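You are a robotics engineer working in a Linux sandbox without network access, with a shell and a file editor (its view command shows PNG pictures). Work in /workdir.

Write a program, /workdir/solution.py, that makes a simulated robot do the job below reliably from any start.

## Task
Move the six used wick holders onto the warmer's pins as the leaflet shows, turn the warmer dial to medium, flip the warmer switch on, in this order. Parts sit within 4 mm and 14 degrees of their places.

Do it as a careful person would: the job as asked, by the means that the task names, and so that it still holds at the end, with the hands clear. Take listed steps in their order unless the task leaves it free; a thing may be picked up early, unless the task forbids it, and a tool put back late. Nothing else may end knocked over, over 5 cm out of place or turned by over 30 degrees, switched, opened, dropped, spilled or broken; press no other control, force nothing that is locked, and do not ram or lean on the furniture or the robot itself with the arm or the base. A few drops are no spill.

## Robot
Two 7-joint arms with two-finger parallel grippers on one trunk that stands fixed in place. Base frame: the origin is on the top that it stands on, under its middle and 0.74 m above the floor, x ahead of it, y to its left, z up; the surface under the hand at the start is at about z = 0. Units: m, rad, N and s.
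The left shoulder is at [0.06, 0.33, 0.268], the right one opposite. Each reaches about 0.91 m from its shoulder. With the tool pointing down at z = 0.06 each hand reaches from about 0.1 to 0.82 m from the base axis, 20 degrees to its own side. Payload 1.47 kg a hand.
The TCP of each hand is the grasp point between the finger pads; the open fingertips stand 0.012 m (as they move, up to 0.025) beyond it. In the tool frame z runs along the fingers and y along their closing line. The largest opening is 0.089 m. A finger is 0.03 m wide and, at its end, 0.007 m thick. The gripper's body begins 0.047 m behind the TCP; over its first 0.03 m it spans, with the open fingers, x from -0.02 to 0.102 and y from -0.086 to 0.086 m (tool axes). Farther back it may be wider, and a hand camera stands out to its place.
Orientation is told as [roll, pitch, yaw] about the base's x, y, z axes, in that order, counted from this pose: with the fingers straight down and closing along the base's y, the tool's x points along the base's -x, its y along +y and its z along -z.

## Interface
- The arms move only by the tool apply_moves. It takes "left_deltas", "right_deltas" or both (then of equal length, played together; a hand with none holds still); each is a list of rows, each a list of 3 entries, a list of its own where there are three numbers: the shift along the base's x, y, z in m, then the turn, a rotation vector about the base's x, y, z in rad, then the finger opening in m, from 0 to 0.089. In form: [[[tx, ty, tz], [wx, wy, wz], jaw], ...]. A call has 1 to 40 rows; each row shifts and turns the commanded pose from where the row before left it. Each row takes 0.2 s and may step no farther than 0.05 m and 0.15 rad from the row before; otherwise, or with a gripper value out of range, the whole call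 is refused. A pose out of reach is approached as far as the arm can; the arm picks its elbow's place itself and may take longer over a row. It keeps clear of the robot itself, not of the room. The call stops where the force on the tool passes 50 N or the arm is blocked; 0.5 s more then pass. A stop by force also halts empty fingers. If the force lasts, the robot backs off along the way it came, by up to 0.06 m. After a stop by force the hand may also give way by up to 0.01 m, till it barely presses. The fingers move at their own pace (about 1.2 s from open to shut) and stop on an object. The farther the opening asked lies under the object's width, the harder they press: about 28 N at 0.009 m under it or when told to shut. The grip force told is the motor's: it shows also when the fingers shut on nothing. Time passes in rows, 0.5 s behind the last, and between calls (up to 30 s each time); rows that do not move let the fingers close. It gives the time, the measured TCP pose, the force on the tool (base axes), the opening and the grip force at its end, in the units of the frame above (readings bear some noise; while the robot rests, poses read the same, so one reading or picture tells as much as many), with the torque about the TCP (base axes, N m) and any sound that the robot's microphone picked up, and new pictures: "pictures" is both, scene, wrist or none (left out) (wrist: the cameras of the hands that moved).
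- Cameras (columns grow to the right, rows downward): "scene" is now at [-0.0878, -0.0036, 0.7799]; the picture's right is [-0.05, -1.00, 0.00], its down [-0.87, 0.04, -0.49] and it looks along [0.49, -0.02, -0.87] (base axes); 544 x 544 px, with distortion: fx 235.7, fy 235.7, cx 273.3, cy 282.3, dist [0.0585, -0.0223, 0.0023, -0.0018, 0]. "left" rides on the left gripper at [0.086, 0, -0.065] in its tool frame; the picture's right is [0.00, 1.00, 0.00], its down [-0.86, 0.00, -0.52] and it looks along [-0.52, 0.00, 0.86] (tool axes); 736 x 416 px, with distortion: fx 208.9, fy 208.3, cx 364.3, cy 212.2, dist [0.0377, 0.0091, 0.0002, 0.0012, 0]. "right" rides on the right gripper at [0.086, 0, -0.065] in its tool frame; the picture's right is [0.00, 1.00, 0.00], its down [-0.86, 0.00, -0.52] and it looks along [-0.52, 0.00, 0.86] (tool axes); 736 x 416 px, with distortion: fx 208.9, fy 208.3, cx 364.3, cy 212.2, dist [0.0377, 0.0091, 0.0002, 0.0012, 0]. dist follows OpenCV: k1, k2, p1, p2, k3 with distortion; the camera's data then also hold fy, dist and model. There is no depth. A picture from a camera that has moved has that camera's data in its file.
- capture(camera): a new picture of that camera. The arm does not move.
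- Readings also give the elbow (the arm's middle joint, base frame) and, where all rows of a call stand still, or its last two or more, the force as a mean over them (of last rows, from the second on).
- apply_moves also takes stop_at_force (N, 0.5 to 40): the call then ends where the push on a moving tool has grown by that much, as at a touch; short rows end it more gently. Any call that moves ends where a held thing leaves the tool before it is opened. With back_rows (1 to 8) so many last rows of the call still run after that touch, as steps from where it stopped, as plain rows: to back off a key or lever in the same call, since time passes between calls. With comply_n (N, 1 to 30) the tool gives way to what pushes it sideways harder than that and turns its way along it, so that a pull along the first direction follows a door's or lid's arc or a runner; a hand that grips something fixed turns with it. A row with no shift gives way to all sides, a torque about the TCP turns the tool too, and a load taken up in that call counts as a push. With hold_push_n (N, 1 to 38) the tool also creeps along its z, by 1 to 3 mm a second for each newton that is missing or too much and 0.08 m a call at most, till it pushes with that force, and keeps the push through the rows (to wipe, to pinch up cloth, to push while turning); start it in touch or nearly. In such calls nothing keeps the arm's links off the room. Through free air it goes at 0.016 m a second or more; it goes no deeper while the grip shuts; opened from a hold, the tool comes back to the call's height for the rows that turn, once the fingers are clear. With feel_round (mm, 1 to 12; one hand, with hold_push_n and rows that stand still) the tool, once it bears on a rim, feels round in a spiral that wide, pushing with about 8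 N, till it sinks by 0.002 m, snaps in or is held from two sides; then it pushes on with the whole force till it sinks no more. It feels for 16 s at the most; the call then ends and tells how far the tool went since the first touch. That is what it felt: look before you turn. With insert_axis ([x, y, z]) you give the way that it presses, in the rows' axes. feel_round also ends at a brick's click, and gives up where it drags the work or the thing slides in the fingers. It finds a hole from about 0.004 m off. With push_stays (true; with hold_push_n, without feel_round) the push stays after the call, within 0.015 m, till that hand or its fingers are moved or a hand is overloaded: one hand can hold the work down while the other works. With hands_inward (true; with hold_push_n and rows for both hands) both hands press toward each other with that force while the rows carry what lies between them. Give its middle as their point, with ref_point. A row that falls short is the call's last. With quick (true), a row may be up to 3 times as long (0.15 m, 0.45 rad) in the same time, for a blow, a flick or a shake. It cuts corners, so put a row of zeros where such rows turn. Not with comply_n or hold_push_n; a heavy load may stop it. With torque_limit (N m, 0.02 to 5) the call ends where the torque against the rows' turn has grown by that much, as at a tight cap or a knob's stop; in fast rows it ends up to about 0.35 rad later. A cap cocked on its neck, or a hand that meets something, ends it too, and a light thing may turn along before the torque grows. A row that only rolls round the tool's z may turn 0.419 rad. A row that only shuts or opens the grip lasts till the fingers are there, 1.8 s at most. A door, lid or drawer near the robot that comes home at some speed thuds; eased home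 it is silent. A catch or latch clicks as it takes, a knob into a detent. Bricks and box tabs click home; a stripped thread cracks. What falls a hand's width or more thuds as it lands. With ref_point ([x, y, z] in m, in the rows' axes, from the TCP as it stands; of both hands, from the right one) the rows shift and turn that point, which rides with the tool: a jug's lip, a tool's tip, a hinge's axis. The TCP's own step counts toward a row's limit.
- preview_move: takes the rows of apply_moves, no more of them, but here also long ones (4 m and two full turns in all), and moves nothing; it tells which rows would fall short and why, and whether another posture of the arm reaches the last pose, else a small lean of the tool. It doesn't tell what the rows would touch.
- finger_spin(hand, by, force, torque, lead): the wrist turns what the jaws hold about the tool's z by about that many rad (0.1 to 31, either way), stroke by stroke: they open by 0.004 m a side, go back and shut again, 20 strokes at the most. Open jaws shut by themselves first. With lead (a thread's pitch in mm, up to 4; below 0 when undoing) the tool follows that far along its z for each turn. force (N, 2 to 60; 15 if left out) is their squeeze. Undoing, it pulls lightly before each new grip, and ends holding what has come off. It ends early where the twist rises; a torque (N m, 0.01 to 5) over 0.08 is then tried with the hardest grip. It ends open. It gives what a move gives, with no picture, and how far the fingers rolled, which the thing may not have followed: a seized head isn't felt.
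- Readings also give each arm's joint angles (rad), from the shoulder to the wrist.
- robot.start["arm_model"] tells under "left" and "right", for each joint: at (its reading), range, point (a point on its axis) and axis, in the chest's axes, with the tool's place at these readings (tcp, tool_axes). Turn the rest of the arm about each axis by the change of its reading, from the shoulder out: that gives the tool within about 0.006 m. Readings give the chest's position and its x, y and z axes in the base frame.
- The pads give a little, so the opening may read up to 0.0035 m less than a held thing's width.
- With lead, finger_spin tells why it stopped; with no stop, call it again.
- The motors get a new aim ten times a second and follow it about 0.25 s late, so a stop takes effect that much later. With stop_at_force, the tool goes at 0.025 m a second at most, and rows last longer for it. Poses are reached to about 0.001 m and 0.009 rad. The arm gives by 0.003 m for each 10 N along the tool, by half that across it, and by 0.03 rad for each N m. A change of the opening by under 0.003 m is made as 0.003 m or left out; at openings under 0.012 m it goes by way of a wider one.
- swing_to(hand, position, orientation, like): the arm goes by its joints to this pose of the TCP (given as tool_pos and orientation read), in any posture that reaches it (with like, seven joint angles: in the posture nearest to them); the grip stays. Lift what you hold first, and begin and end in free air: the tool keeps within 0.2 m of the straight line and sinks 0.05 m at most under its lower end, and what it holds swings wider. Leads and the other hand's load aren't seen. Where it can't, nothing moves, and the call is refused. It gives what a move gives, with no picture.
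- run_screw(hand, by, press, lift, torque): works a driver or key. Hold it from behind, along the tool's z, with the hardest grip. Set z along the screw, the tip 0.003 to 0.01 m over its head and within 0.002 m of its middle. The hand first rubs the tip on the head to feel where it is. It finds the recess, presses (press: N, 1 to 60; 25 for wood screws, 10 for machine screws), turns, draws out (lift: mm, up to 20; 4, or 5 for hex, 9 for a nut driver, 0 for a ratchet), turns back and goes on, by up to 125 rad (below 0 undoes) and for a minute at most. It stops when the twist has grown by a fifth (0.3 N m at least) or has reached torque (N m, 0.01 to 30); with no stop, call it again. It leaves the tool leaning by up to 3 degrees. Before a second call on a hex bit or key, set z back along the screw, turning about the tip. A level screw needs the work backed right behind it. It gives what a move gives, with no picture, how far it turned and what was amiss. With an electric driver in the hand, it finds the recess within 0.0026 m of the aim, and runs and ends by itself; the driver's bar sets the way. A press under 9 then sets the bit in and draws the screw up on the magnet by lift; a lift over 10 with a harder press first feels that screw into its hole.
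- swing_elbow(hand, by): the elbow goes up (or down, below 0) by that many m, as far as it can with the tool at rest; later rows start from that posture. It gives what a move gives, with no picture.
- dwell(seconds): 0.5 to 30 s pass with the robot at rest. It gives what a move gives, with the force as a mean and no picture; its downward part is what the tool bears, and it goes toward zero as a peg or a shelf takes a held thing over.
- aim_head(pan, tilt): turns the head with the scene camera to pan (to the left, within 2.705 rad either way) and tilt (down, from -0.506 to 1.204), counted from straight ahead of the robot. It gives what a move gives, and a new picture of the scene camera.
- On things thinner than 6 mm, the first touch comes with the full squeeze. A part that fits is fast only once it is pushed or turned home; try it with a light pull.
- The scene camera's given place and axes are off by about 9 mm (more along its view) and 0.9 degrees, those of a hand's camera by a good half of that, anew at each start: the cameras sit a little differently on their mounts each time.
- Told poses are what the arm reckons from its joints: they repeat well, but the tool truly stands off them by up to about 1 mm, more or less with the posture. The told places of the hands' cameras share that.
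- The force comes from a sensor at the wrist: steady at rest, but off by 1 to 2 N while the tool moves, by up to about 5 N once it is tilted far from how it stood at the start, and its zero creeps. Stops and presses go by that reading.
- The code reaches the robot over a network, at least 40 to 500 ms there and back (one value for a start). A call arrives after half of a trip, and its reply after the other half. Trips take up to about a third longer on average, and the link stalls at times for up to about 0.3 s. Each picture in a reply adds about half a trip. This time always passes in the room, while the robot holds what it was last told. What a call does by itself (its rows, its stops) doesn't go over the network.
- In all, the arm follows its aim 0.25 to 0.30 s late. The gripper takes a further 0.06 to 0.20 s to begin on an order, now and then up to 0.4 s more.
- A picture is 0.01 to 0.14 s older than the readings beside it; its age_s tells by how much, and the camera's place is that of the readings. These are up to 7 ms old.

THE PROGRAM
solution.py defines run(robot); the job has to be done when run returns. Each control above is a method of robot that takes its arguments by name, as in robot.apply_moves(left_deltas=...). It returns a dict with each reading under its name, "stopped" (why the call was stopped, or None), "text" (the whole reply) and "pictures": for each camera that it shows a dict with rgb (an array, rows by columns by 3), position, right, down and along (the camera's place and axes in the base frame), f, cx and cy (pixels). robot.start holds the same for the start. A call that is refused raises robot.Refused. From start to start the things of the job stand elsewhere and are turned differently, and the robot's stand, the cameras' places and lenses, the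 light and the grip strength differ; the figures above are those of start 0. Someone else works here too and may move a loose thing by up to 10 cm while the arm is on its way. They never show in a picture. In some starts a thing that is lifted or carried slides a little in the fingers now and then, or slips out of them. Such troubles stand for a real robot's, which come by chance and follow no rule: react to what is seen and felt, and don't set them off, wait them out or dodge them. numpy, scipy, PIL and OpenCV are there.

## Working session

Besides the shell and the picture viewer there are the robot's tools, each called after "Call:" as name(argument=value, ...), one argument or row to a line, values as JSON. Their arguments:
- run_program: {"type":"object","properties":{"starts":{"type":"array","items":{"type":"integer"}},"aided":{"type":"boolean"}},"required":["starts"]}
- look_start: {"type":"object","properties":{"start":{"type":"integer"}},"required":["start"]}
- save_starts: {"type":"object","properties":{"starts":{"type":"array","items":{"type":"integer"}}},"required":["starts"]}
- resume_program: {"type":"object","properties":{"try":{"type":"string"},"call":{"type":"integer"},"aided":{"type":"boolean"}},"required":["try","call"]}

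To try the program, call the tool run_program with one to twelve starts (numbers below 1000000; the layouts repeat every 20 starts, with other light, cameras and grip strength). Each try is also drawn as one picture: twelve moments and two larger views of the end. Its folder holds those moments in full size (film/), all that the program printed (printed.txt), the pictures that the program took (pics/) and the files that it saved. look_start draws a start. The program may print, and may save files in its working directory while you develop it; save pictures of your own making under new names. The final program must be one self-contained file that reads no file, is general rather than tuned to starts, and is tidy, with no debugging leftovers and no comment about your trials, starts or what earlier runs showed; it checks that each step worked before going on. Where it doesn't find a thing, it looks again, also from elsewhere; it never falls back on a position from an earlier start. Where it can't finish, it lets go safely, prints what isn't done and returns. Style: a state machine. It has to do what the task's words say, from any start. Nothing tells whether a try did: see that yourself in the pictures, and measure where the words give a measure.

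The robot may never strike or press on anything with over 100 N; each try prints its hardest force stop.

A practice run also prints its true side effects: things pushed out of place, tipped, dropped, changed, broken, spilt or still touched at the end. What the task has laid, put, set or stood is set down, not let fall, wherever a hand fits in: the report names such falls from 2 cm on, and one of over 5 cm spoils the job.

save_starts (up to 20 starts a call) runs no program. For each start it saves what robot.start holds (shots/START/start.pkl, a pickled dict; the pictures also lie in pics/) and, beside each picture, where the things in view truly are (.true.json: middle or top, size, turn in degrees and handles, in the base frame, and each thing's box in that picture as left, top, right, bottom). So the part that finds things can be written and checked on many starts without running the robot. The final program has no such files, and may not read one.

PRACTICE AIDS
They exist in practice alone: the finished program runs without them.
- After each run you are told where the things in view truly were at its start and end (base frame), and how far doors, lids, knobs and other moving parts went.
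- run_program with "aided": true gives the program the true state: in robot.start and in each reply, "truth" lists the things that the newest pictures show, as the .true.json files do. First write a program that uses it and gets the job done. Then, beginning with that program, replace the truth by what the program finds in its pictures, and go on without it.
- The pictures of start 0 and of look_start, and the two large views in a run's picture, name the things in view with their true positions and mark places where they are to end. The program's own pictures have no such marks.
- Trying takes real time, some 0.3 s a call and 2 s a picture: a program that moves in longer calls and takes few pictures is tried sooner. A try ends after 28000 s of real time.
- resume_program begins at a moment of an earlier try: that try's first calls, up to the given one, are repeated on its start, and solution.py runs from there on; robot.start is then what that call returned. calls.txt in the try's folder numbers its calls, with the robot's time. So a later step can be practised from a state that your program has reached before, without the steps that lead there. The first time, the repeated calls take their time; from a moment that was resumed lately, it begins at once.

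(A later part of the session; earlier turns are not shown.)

Call:
run_program(
  starts=[3,4,6,12],
  aided=true,
)

```text
start 3: the program ran to its end; ended at 218 s after 94 calls; force stops 0; side effects: none; picture: runs/007_start3/film.png
truly, at the start (base frame, m): used wick holder middle [0.222, 0.076, 0.088], turned 12.0 degrees; used wick holder middle [0.412, 0.054, 0.088], turned 30.0 degrees; used wick holder middle [0.259, 0.231, 0.088], turned -10.0 degrees; used wick holder middle [0.236, -0.36, 0.088], turned -13.0 degrees; used wick holder middle [0.371, -0.35, 0.088], turned 11.0 degrees; used wick holder middle [0.267, -0.514, 0.088], turned 4.0 degrees; warmer dial middle [0.197, -0.15, 0.066], turned to 0.0 degrees (shut 0.0, open 210.0); warmer switch middle [0.197, -0.235, 0.058], turned to -0.0 degrees (shut 0.0, open 24.0); leaflet middle [0.604, -0.084, 0.133], turned -89.0 degrees; cured candle middle [0.412, 0.054, 0.053], turned -67.0 degrees; cured candle middle [0.222, 0.076, 0.053], turned -66.0 degrees; cured candle middle [0.259, 0.231, 0.053], turned -76.0 degrees; cured candle middle [0.267, -0.514, 0.053], turned -108.0 degrees
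truly, at the end (base frame, m): used wick holder middle [0.306, -0.045, 0.082], turned 0.0 degrees; used wick holder middle [0.305, -0.087, 0.082], turned 0.0 degrees; used wick holder middle [0.305, -0.129, 0.082], turned 0.0 degrees; used wick holder middle [0.306, -0.171, 0.082], turned 0.0 degrees; used wick holder middle [0.305, -0.213, 0.082], turned 0.0 degrees; used wick holder middle [0.304, -0.255, 0.082], turned 0.0 degrees; warmer dial middle [0.197, -0.15, 0.066], turned to 141.1 degrees (shut 0.0, open 210.0); warmer switch middle [0.197, -0.235, 0.058], turned to 24.0 degrees (shut 0.0, open 24.0); cured candle middle [0.236, -0.36, 0.053], turned -117.0 degrees; cured candle middle [0.371, -0.35, 0.053], turned -74.0 degrees; cured candle middle [0.259, 0.231, 0.053], turned -76.0 degrees; cured candle middle [0.267, -0.514, 0.053], turned -108.0 degrees; cured candle middle [0.222, 0.076, 0.053], turned -66.0 degrees; cured candle middle [0.412, 0.054, 0.053], turned -67.0 degrees; leaflet middle [0.604, -0.084, 0.133], turned -89.0 degrees
truly, parts that move: warmer dial turns from 0 (shut) to 210 (open) degrees: 0 at the start, 0 to 141.1 on the way, 141.1 at the end; warmer switch turns from 0 (shut) to 24 (open) degrees: -0 at the start, -0 to 24 on the way, 24 at the end
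heard None ['heard: click']
switch z 0.0845

start 4: the program ran to its end; ended at 227 s after 93 calls; force stops 0; side effects: none; picture: runs/007_start4/film.png
truly, at the start (base frame, m): used wick holder middle [0.237, 0.053, 0.088], turned 15.0 degrees; used wick holder middle [0.411, 0.073, 0.088], turned -2.0 degrees; used wick holder middle [0.28, 0.206, 0.088], turned -42.0 degrees; used wick holder middle [0.242, -0.378, 0.088], turned 25.0 degrees; used wick holder middle [0.379, -0.344, 0.088], turned -4.0 degrees; used wick holder middle [0.353, -0.487, 0.088], turned 29.0 degrees; warmer dial middle [0.197, -0.15, 0.066], turned to 0.0 degrees (shut 0.0, open 210.0); warmer switch middle [0.197, -0.235, 0.058], turned to -0.0 degrees (shut 0.0, open 24.0); leaflet middle [0.591, -0.068, 0.133], turned -92.0 degrees; cured candle middle [0.411, 0.073, 0.053], turned -99.0 degrees; cured candle middle [0.353, -0.487, 0.053], turned -83.0 degrees; cured candle middle [0.379, -0.344, 0.053], turned -89.0 degrees; cured candle middle [0.242, -0.378, 0.053], turned -79.0 degrees; cured candle middle [0.237, 0.053, 0.053], turned -63.0 degrees; cured candle middle [0.28, 0.206, 0.053], turned -108.0 degrees
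truly, at the end (base frame, m): used wick holder middle [0.304, -0.045, 0.082], turned 0.0 degrees; used wick holder middle [0.305, -0.087, 0.082], turned 0.0 degrees; used wick holder middle [0.304, -0.129, 0.082], turned 0.0 degrees; used wick holder middle [0.305, -0.171, 0.082], turned 0.0 degrees; used wick holder middle [0.305, -0.213, 0.082], turned 0.0 degrees; used wick holder middle [0.305, -0.255, 0.082], turned 0.0 degrees; warmer dial middle [0.197, -0.15, 0.066], turned to 140.0 degrees (shut 0.0, open 210.0); warmer switch middle [0.197, -0.235, 0.058], turned to 24.0 degrees (shut 0.0, open 24.0); cured candle middle [0.242, -0.378, 0.053], turned -79.0 degrees; cured candle middle [0.379, -0.344, 0.053], turned -89.0 degrees; cured candle middle [0.28, 0.206, 0.053], turned -108.0 degrees; cured candle middle [0.353, -0.487, 0.053], turned -83.0 degrees; cured candle middle [0.237, 0.053, 0.053], turned -63.0 degrees; leaflet middle [0.591, -0.068, 0.133], turned -92.0 degrees; cured candle middle [0.411, 0.073, 0.053], turned -99.0 degrees
truly, parts that move: warmer dial turns from 0 (shut) to 210 (open) degrees: 0 at the start, 0 to 140 on the way, 140 at the end; warmer switch turns from 0 (shut) to 24 (open) degrees: -0 at the start, -0 to 24 on the way, 24 at the end
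heard None ['heard: click']
switch z 0.0839

start 6: the program ran to its end; ended at 235 s after 95 calls; force stops 0; side effects: none; picture: runs/007_start6/film.png
truly, at the start (base frame, m): used wick holder middle [0.257, 0.113, 0.088], turned -13.0 degrees; used wick holder middle [0.452, 0.061, 0.088], turned -5.0 degrees; used wick holder middle [0.453, 0.191, 0.088], turned -46.0 degrees; used wick holder middle [0.245, -0.409, 0.088], turned 20.0 degrees; used wick holder middle [0.446, -0.343, 0.088], turned 0.0 degrees; used wick holder middle [0.237, -0.538, 0.088], turned 46.0 degrees; warmer dial middle [0.247, -0.15, 0.066], turned to 0.0 degrees (shut 0.0, open 210.0); warmer switch middle [0.247, -0.235, 0.058], turned to -0.0 degrees (shut 0.0, open 24.0); cured candle middle [0.452, 0.061, 0.053], turned -102.0 degrees; cured candle middle [0.453, 0.191, 0.053], turned -112.0 degrees; leaflet middle [0.625, -0.151, 0.133], turned -90.0 degrees; cured candle middle [0.257, 0.113, 0.053], turned -91.0 degrees; cured candle middle [0.446, -0.343, 0.053], turned -85.0 degrees; cured candle middle [0.245, -0.409, 0.053], turned -84.0 degrees
truly, at the end (base frame, m): used wick holder middle [0.356, -0.046, 0.082], turned 0.0 degrees; used wick holder middle [0.354, -0.088, 0.082], turned 0.0 degrees; used wick holder middle [0.355, -0.129, 0.082], turned 0.0 degrees; used wick holder middle [0.356, -0.171, 0.082], turned 0.0 degrees; used wick holder middle [0.356, -0.213, 0.082], turned 0.0 degrees; used wick holder middle [0.355, -0.255, 0.082], turned 0.0 degrees; warmer dial middle [0.247, -0.15, 0.066], turned to 140.0 degrees (shut 0.0, open 210.0); warmer switch middle [0.247, -0.235, 0.058], turned to 24.0 degrees (shut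 0.0, open 24.0); cured candle middle [0.245, -0.409, 0.053], turned -84.0 degrees; cured candle middle [0.446, -0.343, 0.053], turned -85.0 degrees; cured candle middle [0.237, -0.538, 0.053], turned -66.0 degrees; cured candle middle [0.453, 0.191, 0.053], turned -112.0 degrees; leaflet middle [0.625, -0.151, 0.133], turned -90.0 degrees; cured candle middle [0.257, 0.113, 0.053], turned -91.0 degrees; cured candle middle [0.452, 0.061, 0.053], turned -102.0 degrees
truly, parts that move: warmer dial turns from 0 (shut) to 210 (open) degrees: 0 at the start, 0 to 140 on the way, 140 at the end; warmer switch turns from 0 (shut) to 24 (open) degrees: -0 at the start, -0 to 24 on the way, 24 at the end
left 2 grip ([0.4, 0.4, -21.1], -0.4, 0, 0.0164) lift ([-0.3, -0.3, -21.7], 0.2, 4, 0.0164) carry ([0.5, 0.3, -22.4], 0.2, 3, 0.0164) over ([0.4, 0.3, -22.6], -0.2, 4, 0.0164)
    placed 0.1069 [0. 0.] 0.0 0 [0.078, 0.086]
heard None ['heard: click']
switch z 0.0845

start 12: the program ran to its end; ended at 254 s after 95 calls; force stops 0; side effects: none; picture: runs/007_start12/film.png
truly, at the start (base frame, m): used wick holder middle [0.246, 0.233, 0.088], turned 21.0 degrees; used wick holder middle [0.425, 0.232, 0.088], turned -14.0 degrees; used wick holder middle [0.365, 0.385, 0.088], turned -23.0 degrees; used wick holder middle [0.191, -0.24, 0.088], turned 47.0 degrees; used wick holder middle [0.345, -0.204, 0.088], turned -37.0 degrees; used wick holder middle [0.4, -0.369, 0.088], turned 43.0 degrees; warmer dial middle [0.247, 0.0, 0.066], turned to 0.0 degrees (shut 0.0, open 210.0); warmer switch middle [0.247, -0.085, 0.058], turned to -0.0 degrees (shut 0.0, open 24.0); cured candle middle [0.345, -0.204, 0.053], turned -122.0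 degrees; leaflet middle [0.612, 0.025, 0.133], turned -95.0 degrees; cured candle middle [0.425, 0.232, 0.053], turned -111.0 degrees; cured candle middle [0.246, 0.233, 0.053], turned -57.0 degrees; cured candle middle [0.191, -0.24, 0.053], turned -57.0 degrees; cured candle middle [0.365, 0.385, 0.053], turned -89.0 degrees; cured candle middle [0.4, -0.369, 0.053], turned -69.0 degrees
truly, at the end (base frame, m): used wick holder middle [0.354, 0.105, 0.082], turned -1.0 degrees; used wick holder middle [0.354, 0.063, 0.082], turned 0.0 degrees; used wick holder middle [0.354, 0.022, 0.082], turned 0.0 degrees; used wick holder middle [0.356, -0.02, 0.082], turned 0.0 degrees; used wick holder middle [0.355, -0.062, 0.082], turned 0.0 degrees; used wick holder middle [0.356, -0.105, 0.082], turned 0.0 degrees; warmer dial middle [0.247, 0.0, 0.066], turned to 139.8 degrees (shut 0.0, open 210.0); warmer switch middle [0.247, -0.085, 0.058], turned to 24.0 degrees (shut 0.0, open 24.0); cured candle middle [0.345, -0.204, 0.053], turned -122.0 degrees; cured candle middle [0.365, 0.385, 0.053], turned -89.0 degrees; cured candle middle [0.191, -0.24, 0.053], turned -57.0 degrees; cured candle middle [0.246, 0.233, 0.053], turned -57.0 degrees; cured candle middle [0.425, 0.232, 0.053], turned -111.0 degrees; cured candle middle [0.4, -0.369, 0.053], turned -69.0 degrees; leaflet middle [0.612, 0.025, 0.133], turned -95.0 degrees
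truly, parts that move: warmer dial turns from 0 (shut) to 210 (open) degrees: 0 at the start, 0 to 139.9 on the way, 139.8 at the end; warmer switch turns from 0 (shut) to 24 (open) degrees: -0 at the start, -0 to 24 on the way, 24 at the end
heard None ['heard: click']
switch z 0.0848
```

Call:
run_program(
  starts=[20,21,22,25,27,28,30,31],
  aided=true,
)

```text
start 20: the program ran to its end; ended at 210 s after 96 calls; force stops 0; side effects: none; picture: runs/008_start20/film.png
truly, at the start (base frame, m): used wick holder middle [0.255, 0.222, 0.088], turned 5.0 degrees; used wick holder middle [0.398, 0.233, 0.088], turned 16.0 degrees; used wick holder middle [0.274, 0.342, 0.088], turned -11.0 degrees; used wick holder middle [0.237, -0.226, 0.088], turned -6.0 degrees; used wick holder middle [0.36, -0.211, 0.088], turned 22.0 degrees; used wick holder middle [0.266, -0.387, 0.088], turned -6.0 degrees; warmer dial middle [0.247, 0.0, 0.066], turned to 0.0 degrees (shut 0.0, open 210.0); warmer switch middle [0.247, -0.085, 0.058], turned to -0.0 degrees (shut 0.0, open 24.0); cured candle middle [0.255, 0.222, 0.053], turned -73.0 degrees; cured candle middle [0.398, 0.233, 0.053], turned -81.0 degrees; cured candle middle [0.274, 0.342, 0.053], turned -77.0 degrees; cured candle middle [0.36, -0.211, 0.053], turned -63.0 degrees; cured candle middle [0.237, -0.226, 0.053], turned -110.0 degrees; leaflet middle [0.617, 0.076, 0.133], turned -85.0 degrees; cured candle middle [0.266, -0.387, 0.053], turned -118.0 degrees
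truly, at the end (base frame, m): used wick holder middle [0.355, 0.105, 0.082], turned 0.0 degrees; used wick holder middle [0.355, 0.063, 0.082], turned 0.0 degrees; used wick holder middle [0.355, 0.021, 0.082], turned 0.0 degrees; used wick holder middle [0.356, -0.021, 0.082], turned 0.0 degrees; used wick holder middle [0.354, -0.063, 0.082], turned 0.0 degrees; used wick holder middle [0.355, -0.105, 0.082], turned -1.0 degrees; warmer dial middle [0.247, 0.0, 0.066], turned to 139.4 degrees (shut 0.0, open 210.0); warmer switch middle [0.247, -0.085, 0.058], turned to 24.0 degrees (shut 0.0, open 24.0); cured candle middle [0.36, -0.211, 0.053], turned -63.0 degrees; cured candle middle [0.274, 0.342, 0.053], turned -77.0 degrees; cured candle middle [0.237, -0.226, 0.053], turned -110.0 degrees; cured candle middle [0.255, 0.222, 0.053], turned -73.0 degrees; cured candle middle [0.398, 0.233, 0.053], turned -81.0 degrees; cured candle middle [0.266, -0.387, 0.053], turned -118.0 degrees; leaflet middle [0.617, 0.076, 0.133], turned -85.0 degrees
truly, parts that move: warmer dial turns from 0 (shut) to 210 (open) degrees: 0 at the start, 0 to 139.4 on the way, 139.4 at the end; warmer switch turns from 0 (shut) to 24 (open) degrees: -0 at the start, -0 to 24 on the way, 24 at the end
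left 2 grip ([0.3, 0.2, -20.9], -0.1, 0, 0.0163) lift ([0.4, 0.3, -20.3], -0.1, 1, 0.0163) carry ([-0.5, -0.4, -23.6], 0.1, 0, 0.0163) over ([0.3, 0.4, -23.8], 0.1, 0, 0.0163)
    placed 0.1056 [0. 0.] 0.0 0 [0.078, 0.086]
    placed 0.1041 [1. 0.] 0.0 0 [0.078, 0.086]
right 2 grip ([0.2, 0.3, -20.7], 0.3, 0, 0.0163) lift ([0.3, 0.5, -23.7], 0.3, 5, 0.0163) carry ([0.3, 0.1, -23.5], -0.3, 5, 0.0163) over ([0.3, 0.3, -23.0], -0.3, 5, 0.0163)
    placed 0.1098 [0. 0.] -1.0 0 [0.078, 0.086]
heard None ['heard: click']
switch z 0.0853

start 21: the program ran to its end; ended at 251 s after 95 calls; force stops 0; side effects: none; picture: runs/008_start21/film.png
truly, at the start (base frame, m): used wick holder middle [0.262, 0.193, 0.088], turned -41.0 degrees; used wick holder middle [0.387, 0.227, 0.088], turned 15.0 degrees; used wick holder middle [0.335, 0.369, 0.088], turned -36.0 degrees; used wick holder middle [0.209, -0.245, 0.088], turned -13.0 degrees; used wick holder middle [0.354, -0.197, 0.088], turned 23.0 degrees; used wick holder middle [0.342, -0.39, 0.088], turned 56.0 degrees; warmer dial middle [0.247, 0.0, 0.066], turned to 0.0 degrees (shut 0.0, open 210.0); warmer switch middle [0.247, -0.085, 0.058], turned to -0.0 degrees (shut 0.0, open 24.0); cured candle middle [0.354, -0.197, 0.053], turned -62.0 degrees; cured candle middle [0.387, 0.227, 0.053], turned -82.0 degrees; cured candle middle [0.209, -0.245, 0.053], turned -117.0 degrees; cured candle middle [0.262, 0.193, 0.053], turned -119.0 degrees; leaflet middle [0.626, 0.004, 0.133], turned -88.0 degrees; cured candle middle [0.335, 0.369, 0.053], turned -102.0 degrees; cured candle middle [0.342, -0.39, 0.053], turned -56.0 degrees
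truly, at the end (base frame, m): used wick holder middle [0.356, 0.104, 0.082], turned 0.0 degrees; used wick holder middle [0.355, 0.063, 0.082], turned 0.0 degrees; used wick holder middle [0.355, 0.022, 0.082], turned 0.0 degrees; used wick holder middle [0.356, -0.021, 0.082], turned 0.0 degrees; used wick holder middle [0.354, -0.063, 0.082], turned 0.0 degrees; used wick holder middle [0.355, -0.104, 0.082], turned 0.0 degrees; warmer dial middle [0.247, 0.0, 0.066], turned to 139.9 degrees (shut 0.0, open 210.0); warmer switch middle [0.247, -0.085, 0.058], turned to 24.0 degrees (shut 0.0, open 24.0); cured candle middle [0.354, -0.197, 0.053], turned -62.0 degrees; cured candle middle [0.335, 0.369, 0.053], turned -102.0 degrees; cured candle middle [0.209, -0.245, 0.053], turned -117.0 degrees; cured candle middle [0.387, 0.227, 0.053], turned -82.0 degrees; cured candle middle [0.262, 0.193, 0.053], turned -119.0 degrees; cured candle middle [0.342, -0.39, 0.053], turned -56.0 degrees; leaflet middle [0.626, 0.004, 0.133], turned -88.0 degrees
truly, parts that move: warmer dial turns from 0 (shut) to 210 (open) degrees: 0 at the start, 0 to 139.9 on the way, 139.9 at the end; warmer switch turns from 0 (shut) to 24 (open) degrees: -0 at the start, -0 to 24 on the way, 24 at the end
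    placed 0.1041 [0. 1.] 0.0 0 [0.078, 0.086]
heard None ['heard: click']
switch z 0.0848

start 22: the program ran to its end; ended at 240 s after 94 calls; force stops 0; side effects: none; picture: runs/008_start22/film.png
truly, at the start (base frame, m): used wick holder middle [0.245, 0.091, 0.088], turned -18.0 degrees; used wick holder middle [0.46, 0.119, 0.088], turned 10.0 degrees; used wick holder middle [0.25, 0.275, 0.088], turned 0.0 degrees; used wick holder middle [0.233, -0.35, 0.088], turned 20.0 degrees; used wick holder middle [0.431, -0.299, 0.088], turned -5.0 degrees; used wick holder middle [0.458, -0.441, 0.088], turned 20.0 degrees; warmer dial middle [0.247, -0.1, 0.066], turned to 0.0 degrees (shut 0.0, open 210.0); warmer switch middle [0.247, -0.185, 0.058], turned to -0.0 degrees (shut 0.0, open 24.0); cured candle middle [0.46, 0.119, 0.053], turned -87.0 degrees; cured candle middle [0.245, 0.091, 0.053], turned -96.0 degrees; cured candle middle [0.233, -0.35, 0.053], turned -84.0 degrees; cured candle middle [0.431, -0.299, 0.053], turned -90.0 degrees; cured candle middle [0.25, 0.275, 0.053], turned -66.0 degrees; leaflet middle [0.648, -0.068, 0.133], turned -94.0 degrees; cured candle middle [0.458, -0.441, 0.053], turned -92.0 degrees
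truly, at the end (base frame, m): used wick holder middle [0.354, 0.005, 0.082], turned 0.0 degrees; used wick holder middle [0.355, -0.037, 0.082], turned 0.0 degrees; used wick holder middle [0.356, -0.079, 0.082], turned 0.0 degrees; used wick holder middle [0.355, -0.121, 0.082], turned 0.0 degrees; used wick holder middle [0.355, -0.163, 0.082], turned 0.0 degrees; used wick holder middle [0.356, -0.205, 0.082], turned 0.0 degrees; warmer dial middle [0.247, -0.1, 0.066], turned to 140.3 degrees (shut 0.0, open 210.0); warmer switch middle [0.247, -0.185, 0.058], turned to 24.0 degrees (shut 0.0, open 24.0); cured candle middle [0.233, -0.35, 0.053], turned -84.0 degrees; cured candle middle [0.431, -0.299, 0.053], turned -90.0 degrees; cured candle middle [0.25, 0.275, 0.053], turned -66.0 degrees; cured candle middle [0.458, -0.441, 0.053], turned -92.0 degrees; cured candle middle [0.245, 0.091, 0.053], turned -96.0 degrees; leaflet middle [0.648, -0.068, 0.133], turned -94.0 degrees; cured candle middle [0.46, 0.119, 0.053], turned -87.0 degrees
truly, parts that move: warmer dial turns from 0 (shut) to 210 (open) degrees: 0 at the start, 0 to 140.3 on the way, 140.3 at the end; warmer switch turns from 0 (shut) to 24 (open) degrees: -0 at the start, -0 to 24 on the way, 24 at the end
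    placed 0.1054 [-1.  0.] 0.0 0 [0.078, 0.086]
heard None ['heard: click']
switch z 0.0847

start 25: the program ran to its end; ended at 214 s after 96 calls; force stops 0; side effects: none; picture: runs/008_start25/film.png
truly, at the start (base frame, m): used wick holder middle [0.242, 0.207, 0.088], turned -29.0 degrees; used wick holder middle [0.384, 0.192, 0.088], turned 0.0 degrees; used wick holder middle [0.303, 0.393, 0.088], turned -44.0 degrees; used wick holder middle [0.2, -0.239, 0.088], turned 9.0 degrees; used wick holder middle [0.372, -0.189, 0.088], turned 9.0 degrees; used wick holder middle [0.393, -0.346, 0.088], turned 37.0 degrees; warmer dial middle [0.197, 0.0, 0.066], turned to 0.0 degrees (shut 0.0, open 210.0); warmer switch middle [0.197, -0.085, 0.058], turned to -0.0 degrees (shut 0.0, open 24.0); cured candle middle [0.372, -0.189, 0.053], turned -76.0 degrees; cured candle middle [0.384, 0.192, 0.053], turned -97.0 degrees; cured candle middle [0.242, 0.207, 0.053], turned -107.0 degrees; cured candle middle [0.2, -0.239, 0.053], turned -95.0 degrees; leaflet middle [0.569, 0.104, 0.133], turned -88.0 degrees; cured candle middle [0.393, -0.346, 0.053], turned -75.0 degrees; cured candle middle [0.303, 0.393, 0.053], turned -110.0 degrees
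truly, at the end (base frame, m): used wick holder middle [0.305, 0.105, 0.082], turned 0.0 degrees; used wick holder middle [0.305, 0.063, 0.082], turned 0.0 degrees; used wick holder middle [0.305, 0.021, 0.082], turned 0.0 degrees; used wick holder middle [0.305, -0.02, 0.082], turned 0.0 degrees; used wick holder middle [0.305, -0.063, 0.082], turned 0.0 degrees; used wick holder middle [0.305, -0.105, 0.082], turned 0.0 degrees; warmer dial middle [0.197, 0.0, 0.066], turned to 140.3 degrees (shut 0.0, open 210.0); warmer switch middle [0.197, -0.085, 0.058], turned to 24.0 degrees (shut 0.0, open 24.0); cured candle middle [0.303, 0.393, 0.053], turned -110.0 degrees; cured candle middle [0.2, -0.239, 0.053], turned -95.0 degrees; cured candle middle [0.372, -0.189, 0.053], turned -76.0 degrees; cured candle middle [0.242, 0.207, 0.053], turned -107.0 degrees; cured candle middle [0.384, 0.192, 0.053], turned -97.0 degrees; cured candle middle [0.393, -0.346, 0.053], turned -75.0 degrees; leaflet middle [0.569, 0.104, 0.133], turned -88.0 degrees
truly, parts that move: warmer dial turns from 0 (shut) to 210 (open) degrees: 0 at the start, 0 to 140.3 on the way, 140.3 at the end; warmer switch turns from 0 (shut) to 24 (open) degrees: -0 at the start, -0 to 24 on the way, 24 at the end
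heard None ['heard: click']
switch z 0.0846

start 27: the program ran to its end; ended at 229 s after 95 calls; force stops 0; side effects: none; picture: runs/008_start27/film.png
truly, at the start (base frame, m): used wick holder middle [0.226, 0.144, 0.088], turned -4.0 degrees; used wick holder middle [0.356, 0.143, 0.088], turned 4.0 degrees; used wick holder middle [0.432, 0.307, 0.088], turned -46.0 degrees; used wick holder middle [0.257, -0.241, 0.088], turned 31.0 degrees; used wick holder middle [0.401, -0.281, 0.088], turned -20.0 degrees; used wick holder middle [0.306, -0.42, 0.088], turned 37.0 degrees; warmer dial middle [0.247, -0.05, 0.066], turned to 0.0 degrees (shut 0.0, open 210.0); warmer switch middle [0.247, -0.135, 0.058], turned to -0.0 degrees (shut 0.0, open 24.0); cured candle middle [0.401, -0.281, 0.053], turned -105.0 degrees; cured candle middle [0.257, -0.241, 0.053], turned -73.0 degrees; cured candle middle [0.356, 0.143, 0.053], turned -93.0 degrees; cured candle middle [0.226, 0.144, 0.053], turned -82.0 degrees; leaflet middle [0.647, -0.035, 0.133], turned -89.0 degrees; cured candle middle [0.306, -0.42, 0.053], turned -75.0 degrees; cured candle middle [0.432, 0.307, 0.053], turned -112.0 degrees
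truly, at the end (base frame, m): used wick holder middle [0.355, 0.055, 0.082], turned 0.0 degrees; used wick holder middle [0.356, 0.013, 0.082], turned 0.0 degrees; used wick holder middle [0.355, -0.029, 0.082], turned 0.0 degrees; used wick holder middle [0.355, -0.072, 0.082], turned 0.0 degrees; used wick holder middle [0.355, -0.114, 0.082], turned 0.0 degrees; used wick holder middle [0.355, -0.155, 0.082], turned 0.0 degrees; warmer dial middle [0.247, -0.05, 0.066], turned to 140.2 degrees (shut 0.0, open 210.0); warmer switch middle [0.247, -0.135, 0.058], turned to 24.0 degrees (shut 0.0, open 24.0); cured candle middle [0.257, -0.241, 0.053], turned -73.0 degrees; cured candle middle [0.401, -0.281, 0.053], turned -105.0 degrees; cured candle middle [0.432, 0.307, 0.053], turned -112.0 degrees; cured candle middle [0.306, -0.42, 0.053], turned -75.0 degrees; cured candle middle [0.356, 0.143, 0.053], turned -93.0 degrees; cured candle middle [0.226, 0.144, 0.053], turned -82.0 degrees; leaflet middle [0.647, -0.035, 0.133], turned -89.0 degrees
truly, parts that move: warmer dial turns from 0 (shut) to 210 (open) degrees: 0 at the start, 0 to 140.2 on the way, 140.2 at the end; warmer switch turns from 0 (shut) to 24 (open) degrees: -0 at the start, -0 to 24 on the way, 24 at the end
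heard None ['heard: click']
switch z 0.0846

start 28: the program ran to its end; ended at 235 s after 94 calls; force stops 0; side effects: none; picture: runs/008_start28/film.png
truly, at the start (base frame, m): used wick holder middle [0.254, 0.272, 0.088], turned 1.0 degrees; used wick holder middle [0.387, 0.199, 0.088], turned 27.0 degrees; used wick holder middle [0.4, 0.35, 0.088], turned 5.0 degrees; used wick holder middle [0.205, -0.226, 0.088], turned 26.0 degrees; used wick holder middle [0.433, -0.217, 0.088], turned 10.0 degrees; used wick holder middle [0.352, -0.363, 0.088], turned 44.0 degrees; warmer dial middle [0.247, 0.0, 0.066], turned to 0.0 degrees (shut 0.0, open 210.0); warmer switch middle [0.247, -0.085, 0.058], turned to -0.0 degrees (shut 0.0, open 24.0); cured candle middle [0.433, -0.217, 0.053], turned -75.0 degrees; cured candle middle [0.387, 0.199, 0.053], turned -70.0 degrees; cured candle middle [0.254, 0.272, 0.053], turned -77.0 degrees; leaflet middle [0.623, 0.033, 0.133], turned -86.0 degrees; cured candle middle [0.4, 0.35, 0.053], turned -61.0 degrees; cured candle middle [0.205, -0.226, 0.053], turned -78.0 degrees; cured candle middle [0.352, -0.363, 0.053], turned -68.0 degrees
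truly, at the end (base frame, m): used wick holder middle [0.356, 0.105, 0.082], turned 0.0 degrees; used wick holder middle [0.355, 0.064, 0.082], turned 0.0 degrees; used wick holder middle [0.355, 0.021, 0.082], turned 0.0 degrees; used wick holder middle [0.354, -0.021, 0.082], turned 0.0 degrees; used wick holder middle [0.355, -0.063, 0.082], turned 0.0 degrees; used wick holder middle [0.356, -0.106, 0.082], turned 0.0 degrees; warmer dial middle [0.247, 0.0, 0.066], turned to 139.8 degrees (shut 0.0, open 210.0); warmer switch middle [0.247, -0.085, 0.058], turned to 24.0 degrees (shut 0.0, open 24.0); cured candle middle [0.205, -0.226, 0.053], turned -78.0 degrees; cured candle middle [0.4, 0.35, 0.053], turned -61.0 degrees; cured candle middle [0.433, -0.217, 0.053], turned -75.0 degrees; cured candle middle [0.254, 0.272, 0.053], turned -77.0 degrees; cured candle middle [0.387, 0.199, 0.053], turned -70.0 degrees; cured candle middle [0.352, -0.363, 0.053], turned -68.0 degrees; leaflet middle [0.623, 0.033, 0.133], turned -86.0 degrees
truly, parts that move: warmer dial turns from 0 (shut) to 210 (open) degrees: 0 at the start, 0 to 139.8 on the way, 139.8 at the end; warmer switch turns from 0 (shut) to 24 (open) degrees: -0 at the start, -0 to 24 on the way, 24 at the end
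heard None ['heard: click']
switch z 0.0851

start 30: the program ran to its end; ended at 215 s after 94 calls; force stops 0; side effects: none; picture: runs/008_start30/film.png
truly, at the start (base frame, m): used wick holder middle [0.228, 0.213, 0.088], turned -37.0 degrees; used wick holder middle [0.453, 0.184, 0.088], turned -1.0 degrees; used wick holder middle [0.408, 0.29, 0.088], turned -26.0 degrees; used wick holder middle [0.305, -0.254, 0.088], turned 22.0 degrees; used wick holder middle [0.438, -0.267, 0.088], turned 0.0 degrees; used wick holder middle [0.26, -0.408, 0.088], turned -13.0 degrees; warmer dial middle [0.247, -0.05, 0.066], turned to 0.0 degrees (shut 0.0, open 210.0); warmer switch middle [0.247, -0.135, 0.058], turned to -0.0 degrees (shut 0.0, open 24.0); cured candle middle [0.453, 0.184, 0.053], turned -98.0 degrees; cured candle middle [0.305, -0.254, 0.053], turned -82.0 degrees; cured candle middle [0.228, 0.213, 0.053], turned -115.0 degrees; cured candle middle [0.408, 0.29, 0.053], turned -92.0 degrees; cured candle middle [0.438, -0.267, 0.053], turned -85.0 degrees; cured candle middle [0.26, -0.408, 0.053], turned -125.0 degrees; leaflet middle [0.632, -0.063, 0.133], turned -90.0 degrees
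truly, at the end (base frame, m): used wick holder middle [0.355, 0.055, 0.082], turned 0.0 degrees; used wick holder middle [0.355, 0.013, 0.082], turned 0.0 degrees; used wick holder middle [0.355, -0.03, 0.082], turned 0.0 degrees; used wick holder middle [0.355, -0.07, 0.082], turned 0.0 degrees; used wick holder middle [0.356, -0.113, 0.082], turned 0.0 degrees; used wick holder middle [0.355, -0.154, 0.082], turned 0.0 degrees; warmer dial middle [0.247, -0.05, 0.066], turned to 140.0 degrees (shut 0.0, open 210.0); warmer switch middle [0.247, -0.135, 0.058], turned to 24.0 degrees (shut 0.0, open 24.0); cured candle middle [0.305, -0.254, 0.053], turned -82.0 degrees; cured candle middle [0.438, -0.267, 0.053], turned -85.0 degrees; cured candle middle [0.408, 0.29, 0.053], turned -92.0 degrees; cured candle middle [0.228, 0.213, 0.053], turned -115.0 degrees; cured candle middle [0.26, -0.408, 0.053], turned -125.0 degrees; cured candle middle [0.453, 0.184, 0.053], turned -98.0 degrees; leaflet middle [0.632, -0.063, 0.133], turned -90.0 degrees
truly, parts that move: warmer dial turns from 0 (shut) to 210 (open) degrees: 0 at the start, 0 to 140 on the way, 140 at the end; warmer switch turns from 0 (shut) to 24 (open) degrees: -0 at the start, -0 to 24 on the way, 24 at the end
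    placed 0.1046 [ 0. -1.] 0.0 0 [0.078, 0.086]
right 0 grip ([0.6, -0.0, -21.4], 0.1, 0, 0.0165) lift ([0.1, 0.6, -21.0], 0.1, 0, 0.0165) carry ([-0.1, -0.2, -23.4], -0.1, 0, 0.0165) over ([0.1, 0.1, -23.0], -0.2, 0, 0.0165)
    placed 0.1057 [0. 1.] 0.0 0 [0.078, 0.086]
right 1 grip ([0.3, 0.1, -21.1], -0.0, 0, 0.0165) lift ([-0.1, 0.1, -20.8], -0.0, 0, 0.0165) carry ([-0.4, 0.3, -22.9], -0.1, 0, 0.0165) over ([-0.7, 0.2, -23.2], -0.0, 0, 0.0165)
    placed 0.1056 [1. 0.] 0.0 0 [0.078, 0.086]
right 2 grip ([0.2, -0.6, -21.1], -0.1, 0, 0.0165) lift ([0.3, -0.3, -21.2], -0.1, 0, 0.0165) carry ([-0.2, -0.2, -23.1], 0.2, 0, 0.0165) over ([0.1, 0.0, -23.3], 0.2, 0, 0.0165)
    placed 0.1055 [0. 1.] 0.0 0 [0.078, 0.086]
heard None ['heard: click']
switch z 0.0846

start 31: the program ran to its end; ended at 226 s after 94 calls; force stops 0; side effects: none; picture: runs/008_start31/film.png
truly, at the start (base frame, m): used wick holder middle [0.192, 0.218, 0.088], turned -33.0 degrees; used wick holder middle [0.394, 0.141, 0.088], turned 19.0 degrees; used wick holder middle [0.332, 0.253, 0.088], turned -13.0 degrees; used wick holder middle [0.231, -0.276, 0.088], turned -9.0 degrees; used wick holder middle [0.359, -0.291, 0.088], turned -5.0 degrees; used wick holder middle [0.269, -0.432, 0.088], turned 41.0 degrees; warmer dial middle [0.197, -0.05, 0.066], turned to 0.0 degrees (shut 0.0, open 210.0); warmer switch middle [0.197, -0.135, 0.058], turned to -0.0 degrees (shut 0.0, open 24.0); cured candle middle [0.394, 0.141, 0.053], turned -78.0 degrees; leaflet middle [0.575, 0.019, 0.133], turned -94.0 degrees; cured candle middle [0.332, 0.253, 0.053], turned -79.0 degrees; cured candle middle [0.359, -0.291, 0.053], turned -90.0 degrees; cured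 candle middle [0.231, -0.276, 0.053], turned -113.0 degrees; cured candle middle [0.192, 0.218, 0.053], turned -111.0 degrees; cured candle middle [0.269, -0.432, 0.053], turned -71.0 degrees
truly, at the end (base frame, m): used wick holder middle [0.305, 0.054, 0.082], turned 0.0 degrees; used wick holder middle [0.305, 0.013, 0.082], turned 0.0 degrees; used wick holder middle [0.304, -0.029, 0.082], turned 0.0 degrees; used wick holder middle [0.306, -0.07, 0.082], turned 0.0 degrees; used wick holder middle [0.305, -0.113, 0.082], turned 0.0 degrees; used wick holder middle [0.305, -0.155, 0.082], turned 0.0 degrees; warmer dial middle [0.197, -0.05, 0.066], turned to 140.2 degrees (shut 0.0, open 210.0); warmer switch middle [0.197, -0.135, 0.058], turned to 24.0 degrees (shut 0.0, open 24.0); cured candle middle [0.231, -0.276, 0.053], turned -113.0 degrees; cured candle middle [0.359, -0.291, 0.053], turned -90.0 degrees; cured candle middle [0.332, 0.253, 0.053], turned -79.0 degrees; cured candle middle [0.192, 0.218, 0.053], turned -111.0 degrees; cured candle middle [0.269, -0.432, 0.053], turned -71.0 degrees; cured candle middle [0.394, 0.141, 0.053], turned -78.0 degrees; leaflet middle [0.575, 0.019, 0.133], turned -94.0 degrees
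truly, parts that move: warmer dial turns from 0 (shut) to 210 (open) degrees: 0 at the start, 0 to 140.3 on the way, 140.2 at the end; warmer switch turns from 0 (shut) to 24 (open) degrees: -0 at the start, -0 to 24 on the way, 24 at the end
    placed 0.1058 [0. 0.] 0.0 0 [0.078, 0.086]
left 2 grip ([1.1, 0.0, -21.2], -0.3, 0, 0.0165) lift ([1.2, 0.2, -20.9], -0.2, 0, 0.0165) carry ([0.9, 0.0, -23.6], 0.4, 0, 0.0165) over ([0.7, 0.7, -23.3], -0.1, 0, 0.0165)
    placed 0.1052 [-1.  0.] 0.0 0 [0.078, 0.086]
heard None ['heard: click']
switch z 0.0847
```

```bash
cd /workdir; cat > dev/data.py <<'EOF'
import pickle, glob, cv2, numpy as np
def load(run):
    L=pickle.load(open(run+'/log.pkl','rb'))
    for l in L:
        if 'png' in l['pic']: l['pic']['rgb']=cv2.imdecode(l['pic'].pop('png'),1)
    return L
RUNS=['runs/006_start9']+sorted(glob.glob('runs/007_*'))+sorted(glob.glob('runs/008_*'))
EOF
python3 -c "
import sys; sys.path.insert(0,'dev')
from data import *
rows=[[],[],[]]
for r in RUNS:
    L=load(r)
    for k,(tag,i) in enumerate([('near',4),('lift',1),('over',4)]):
        l=[l for l in L if l['tag']==tag][i]
        rows[k].append(np.rot90(l['pic']['rgb'],2)[80:290,312:432])
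cv2.imwrite('pics/a.png',np.vstack([np.hstack(r) for r in rows])[...,::-1])
"
```

```text
(no output)
```

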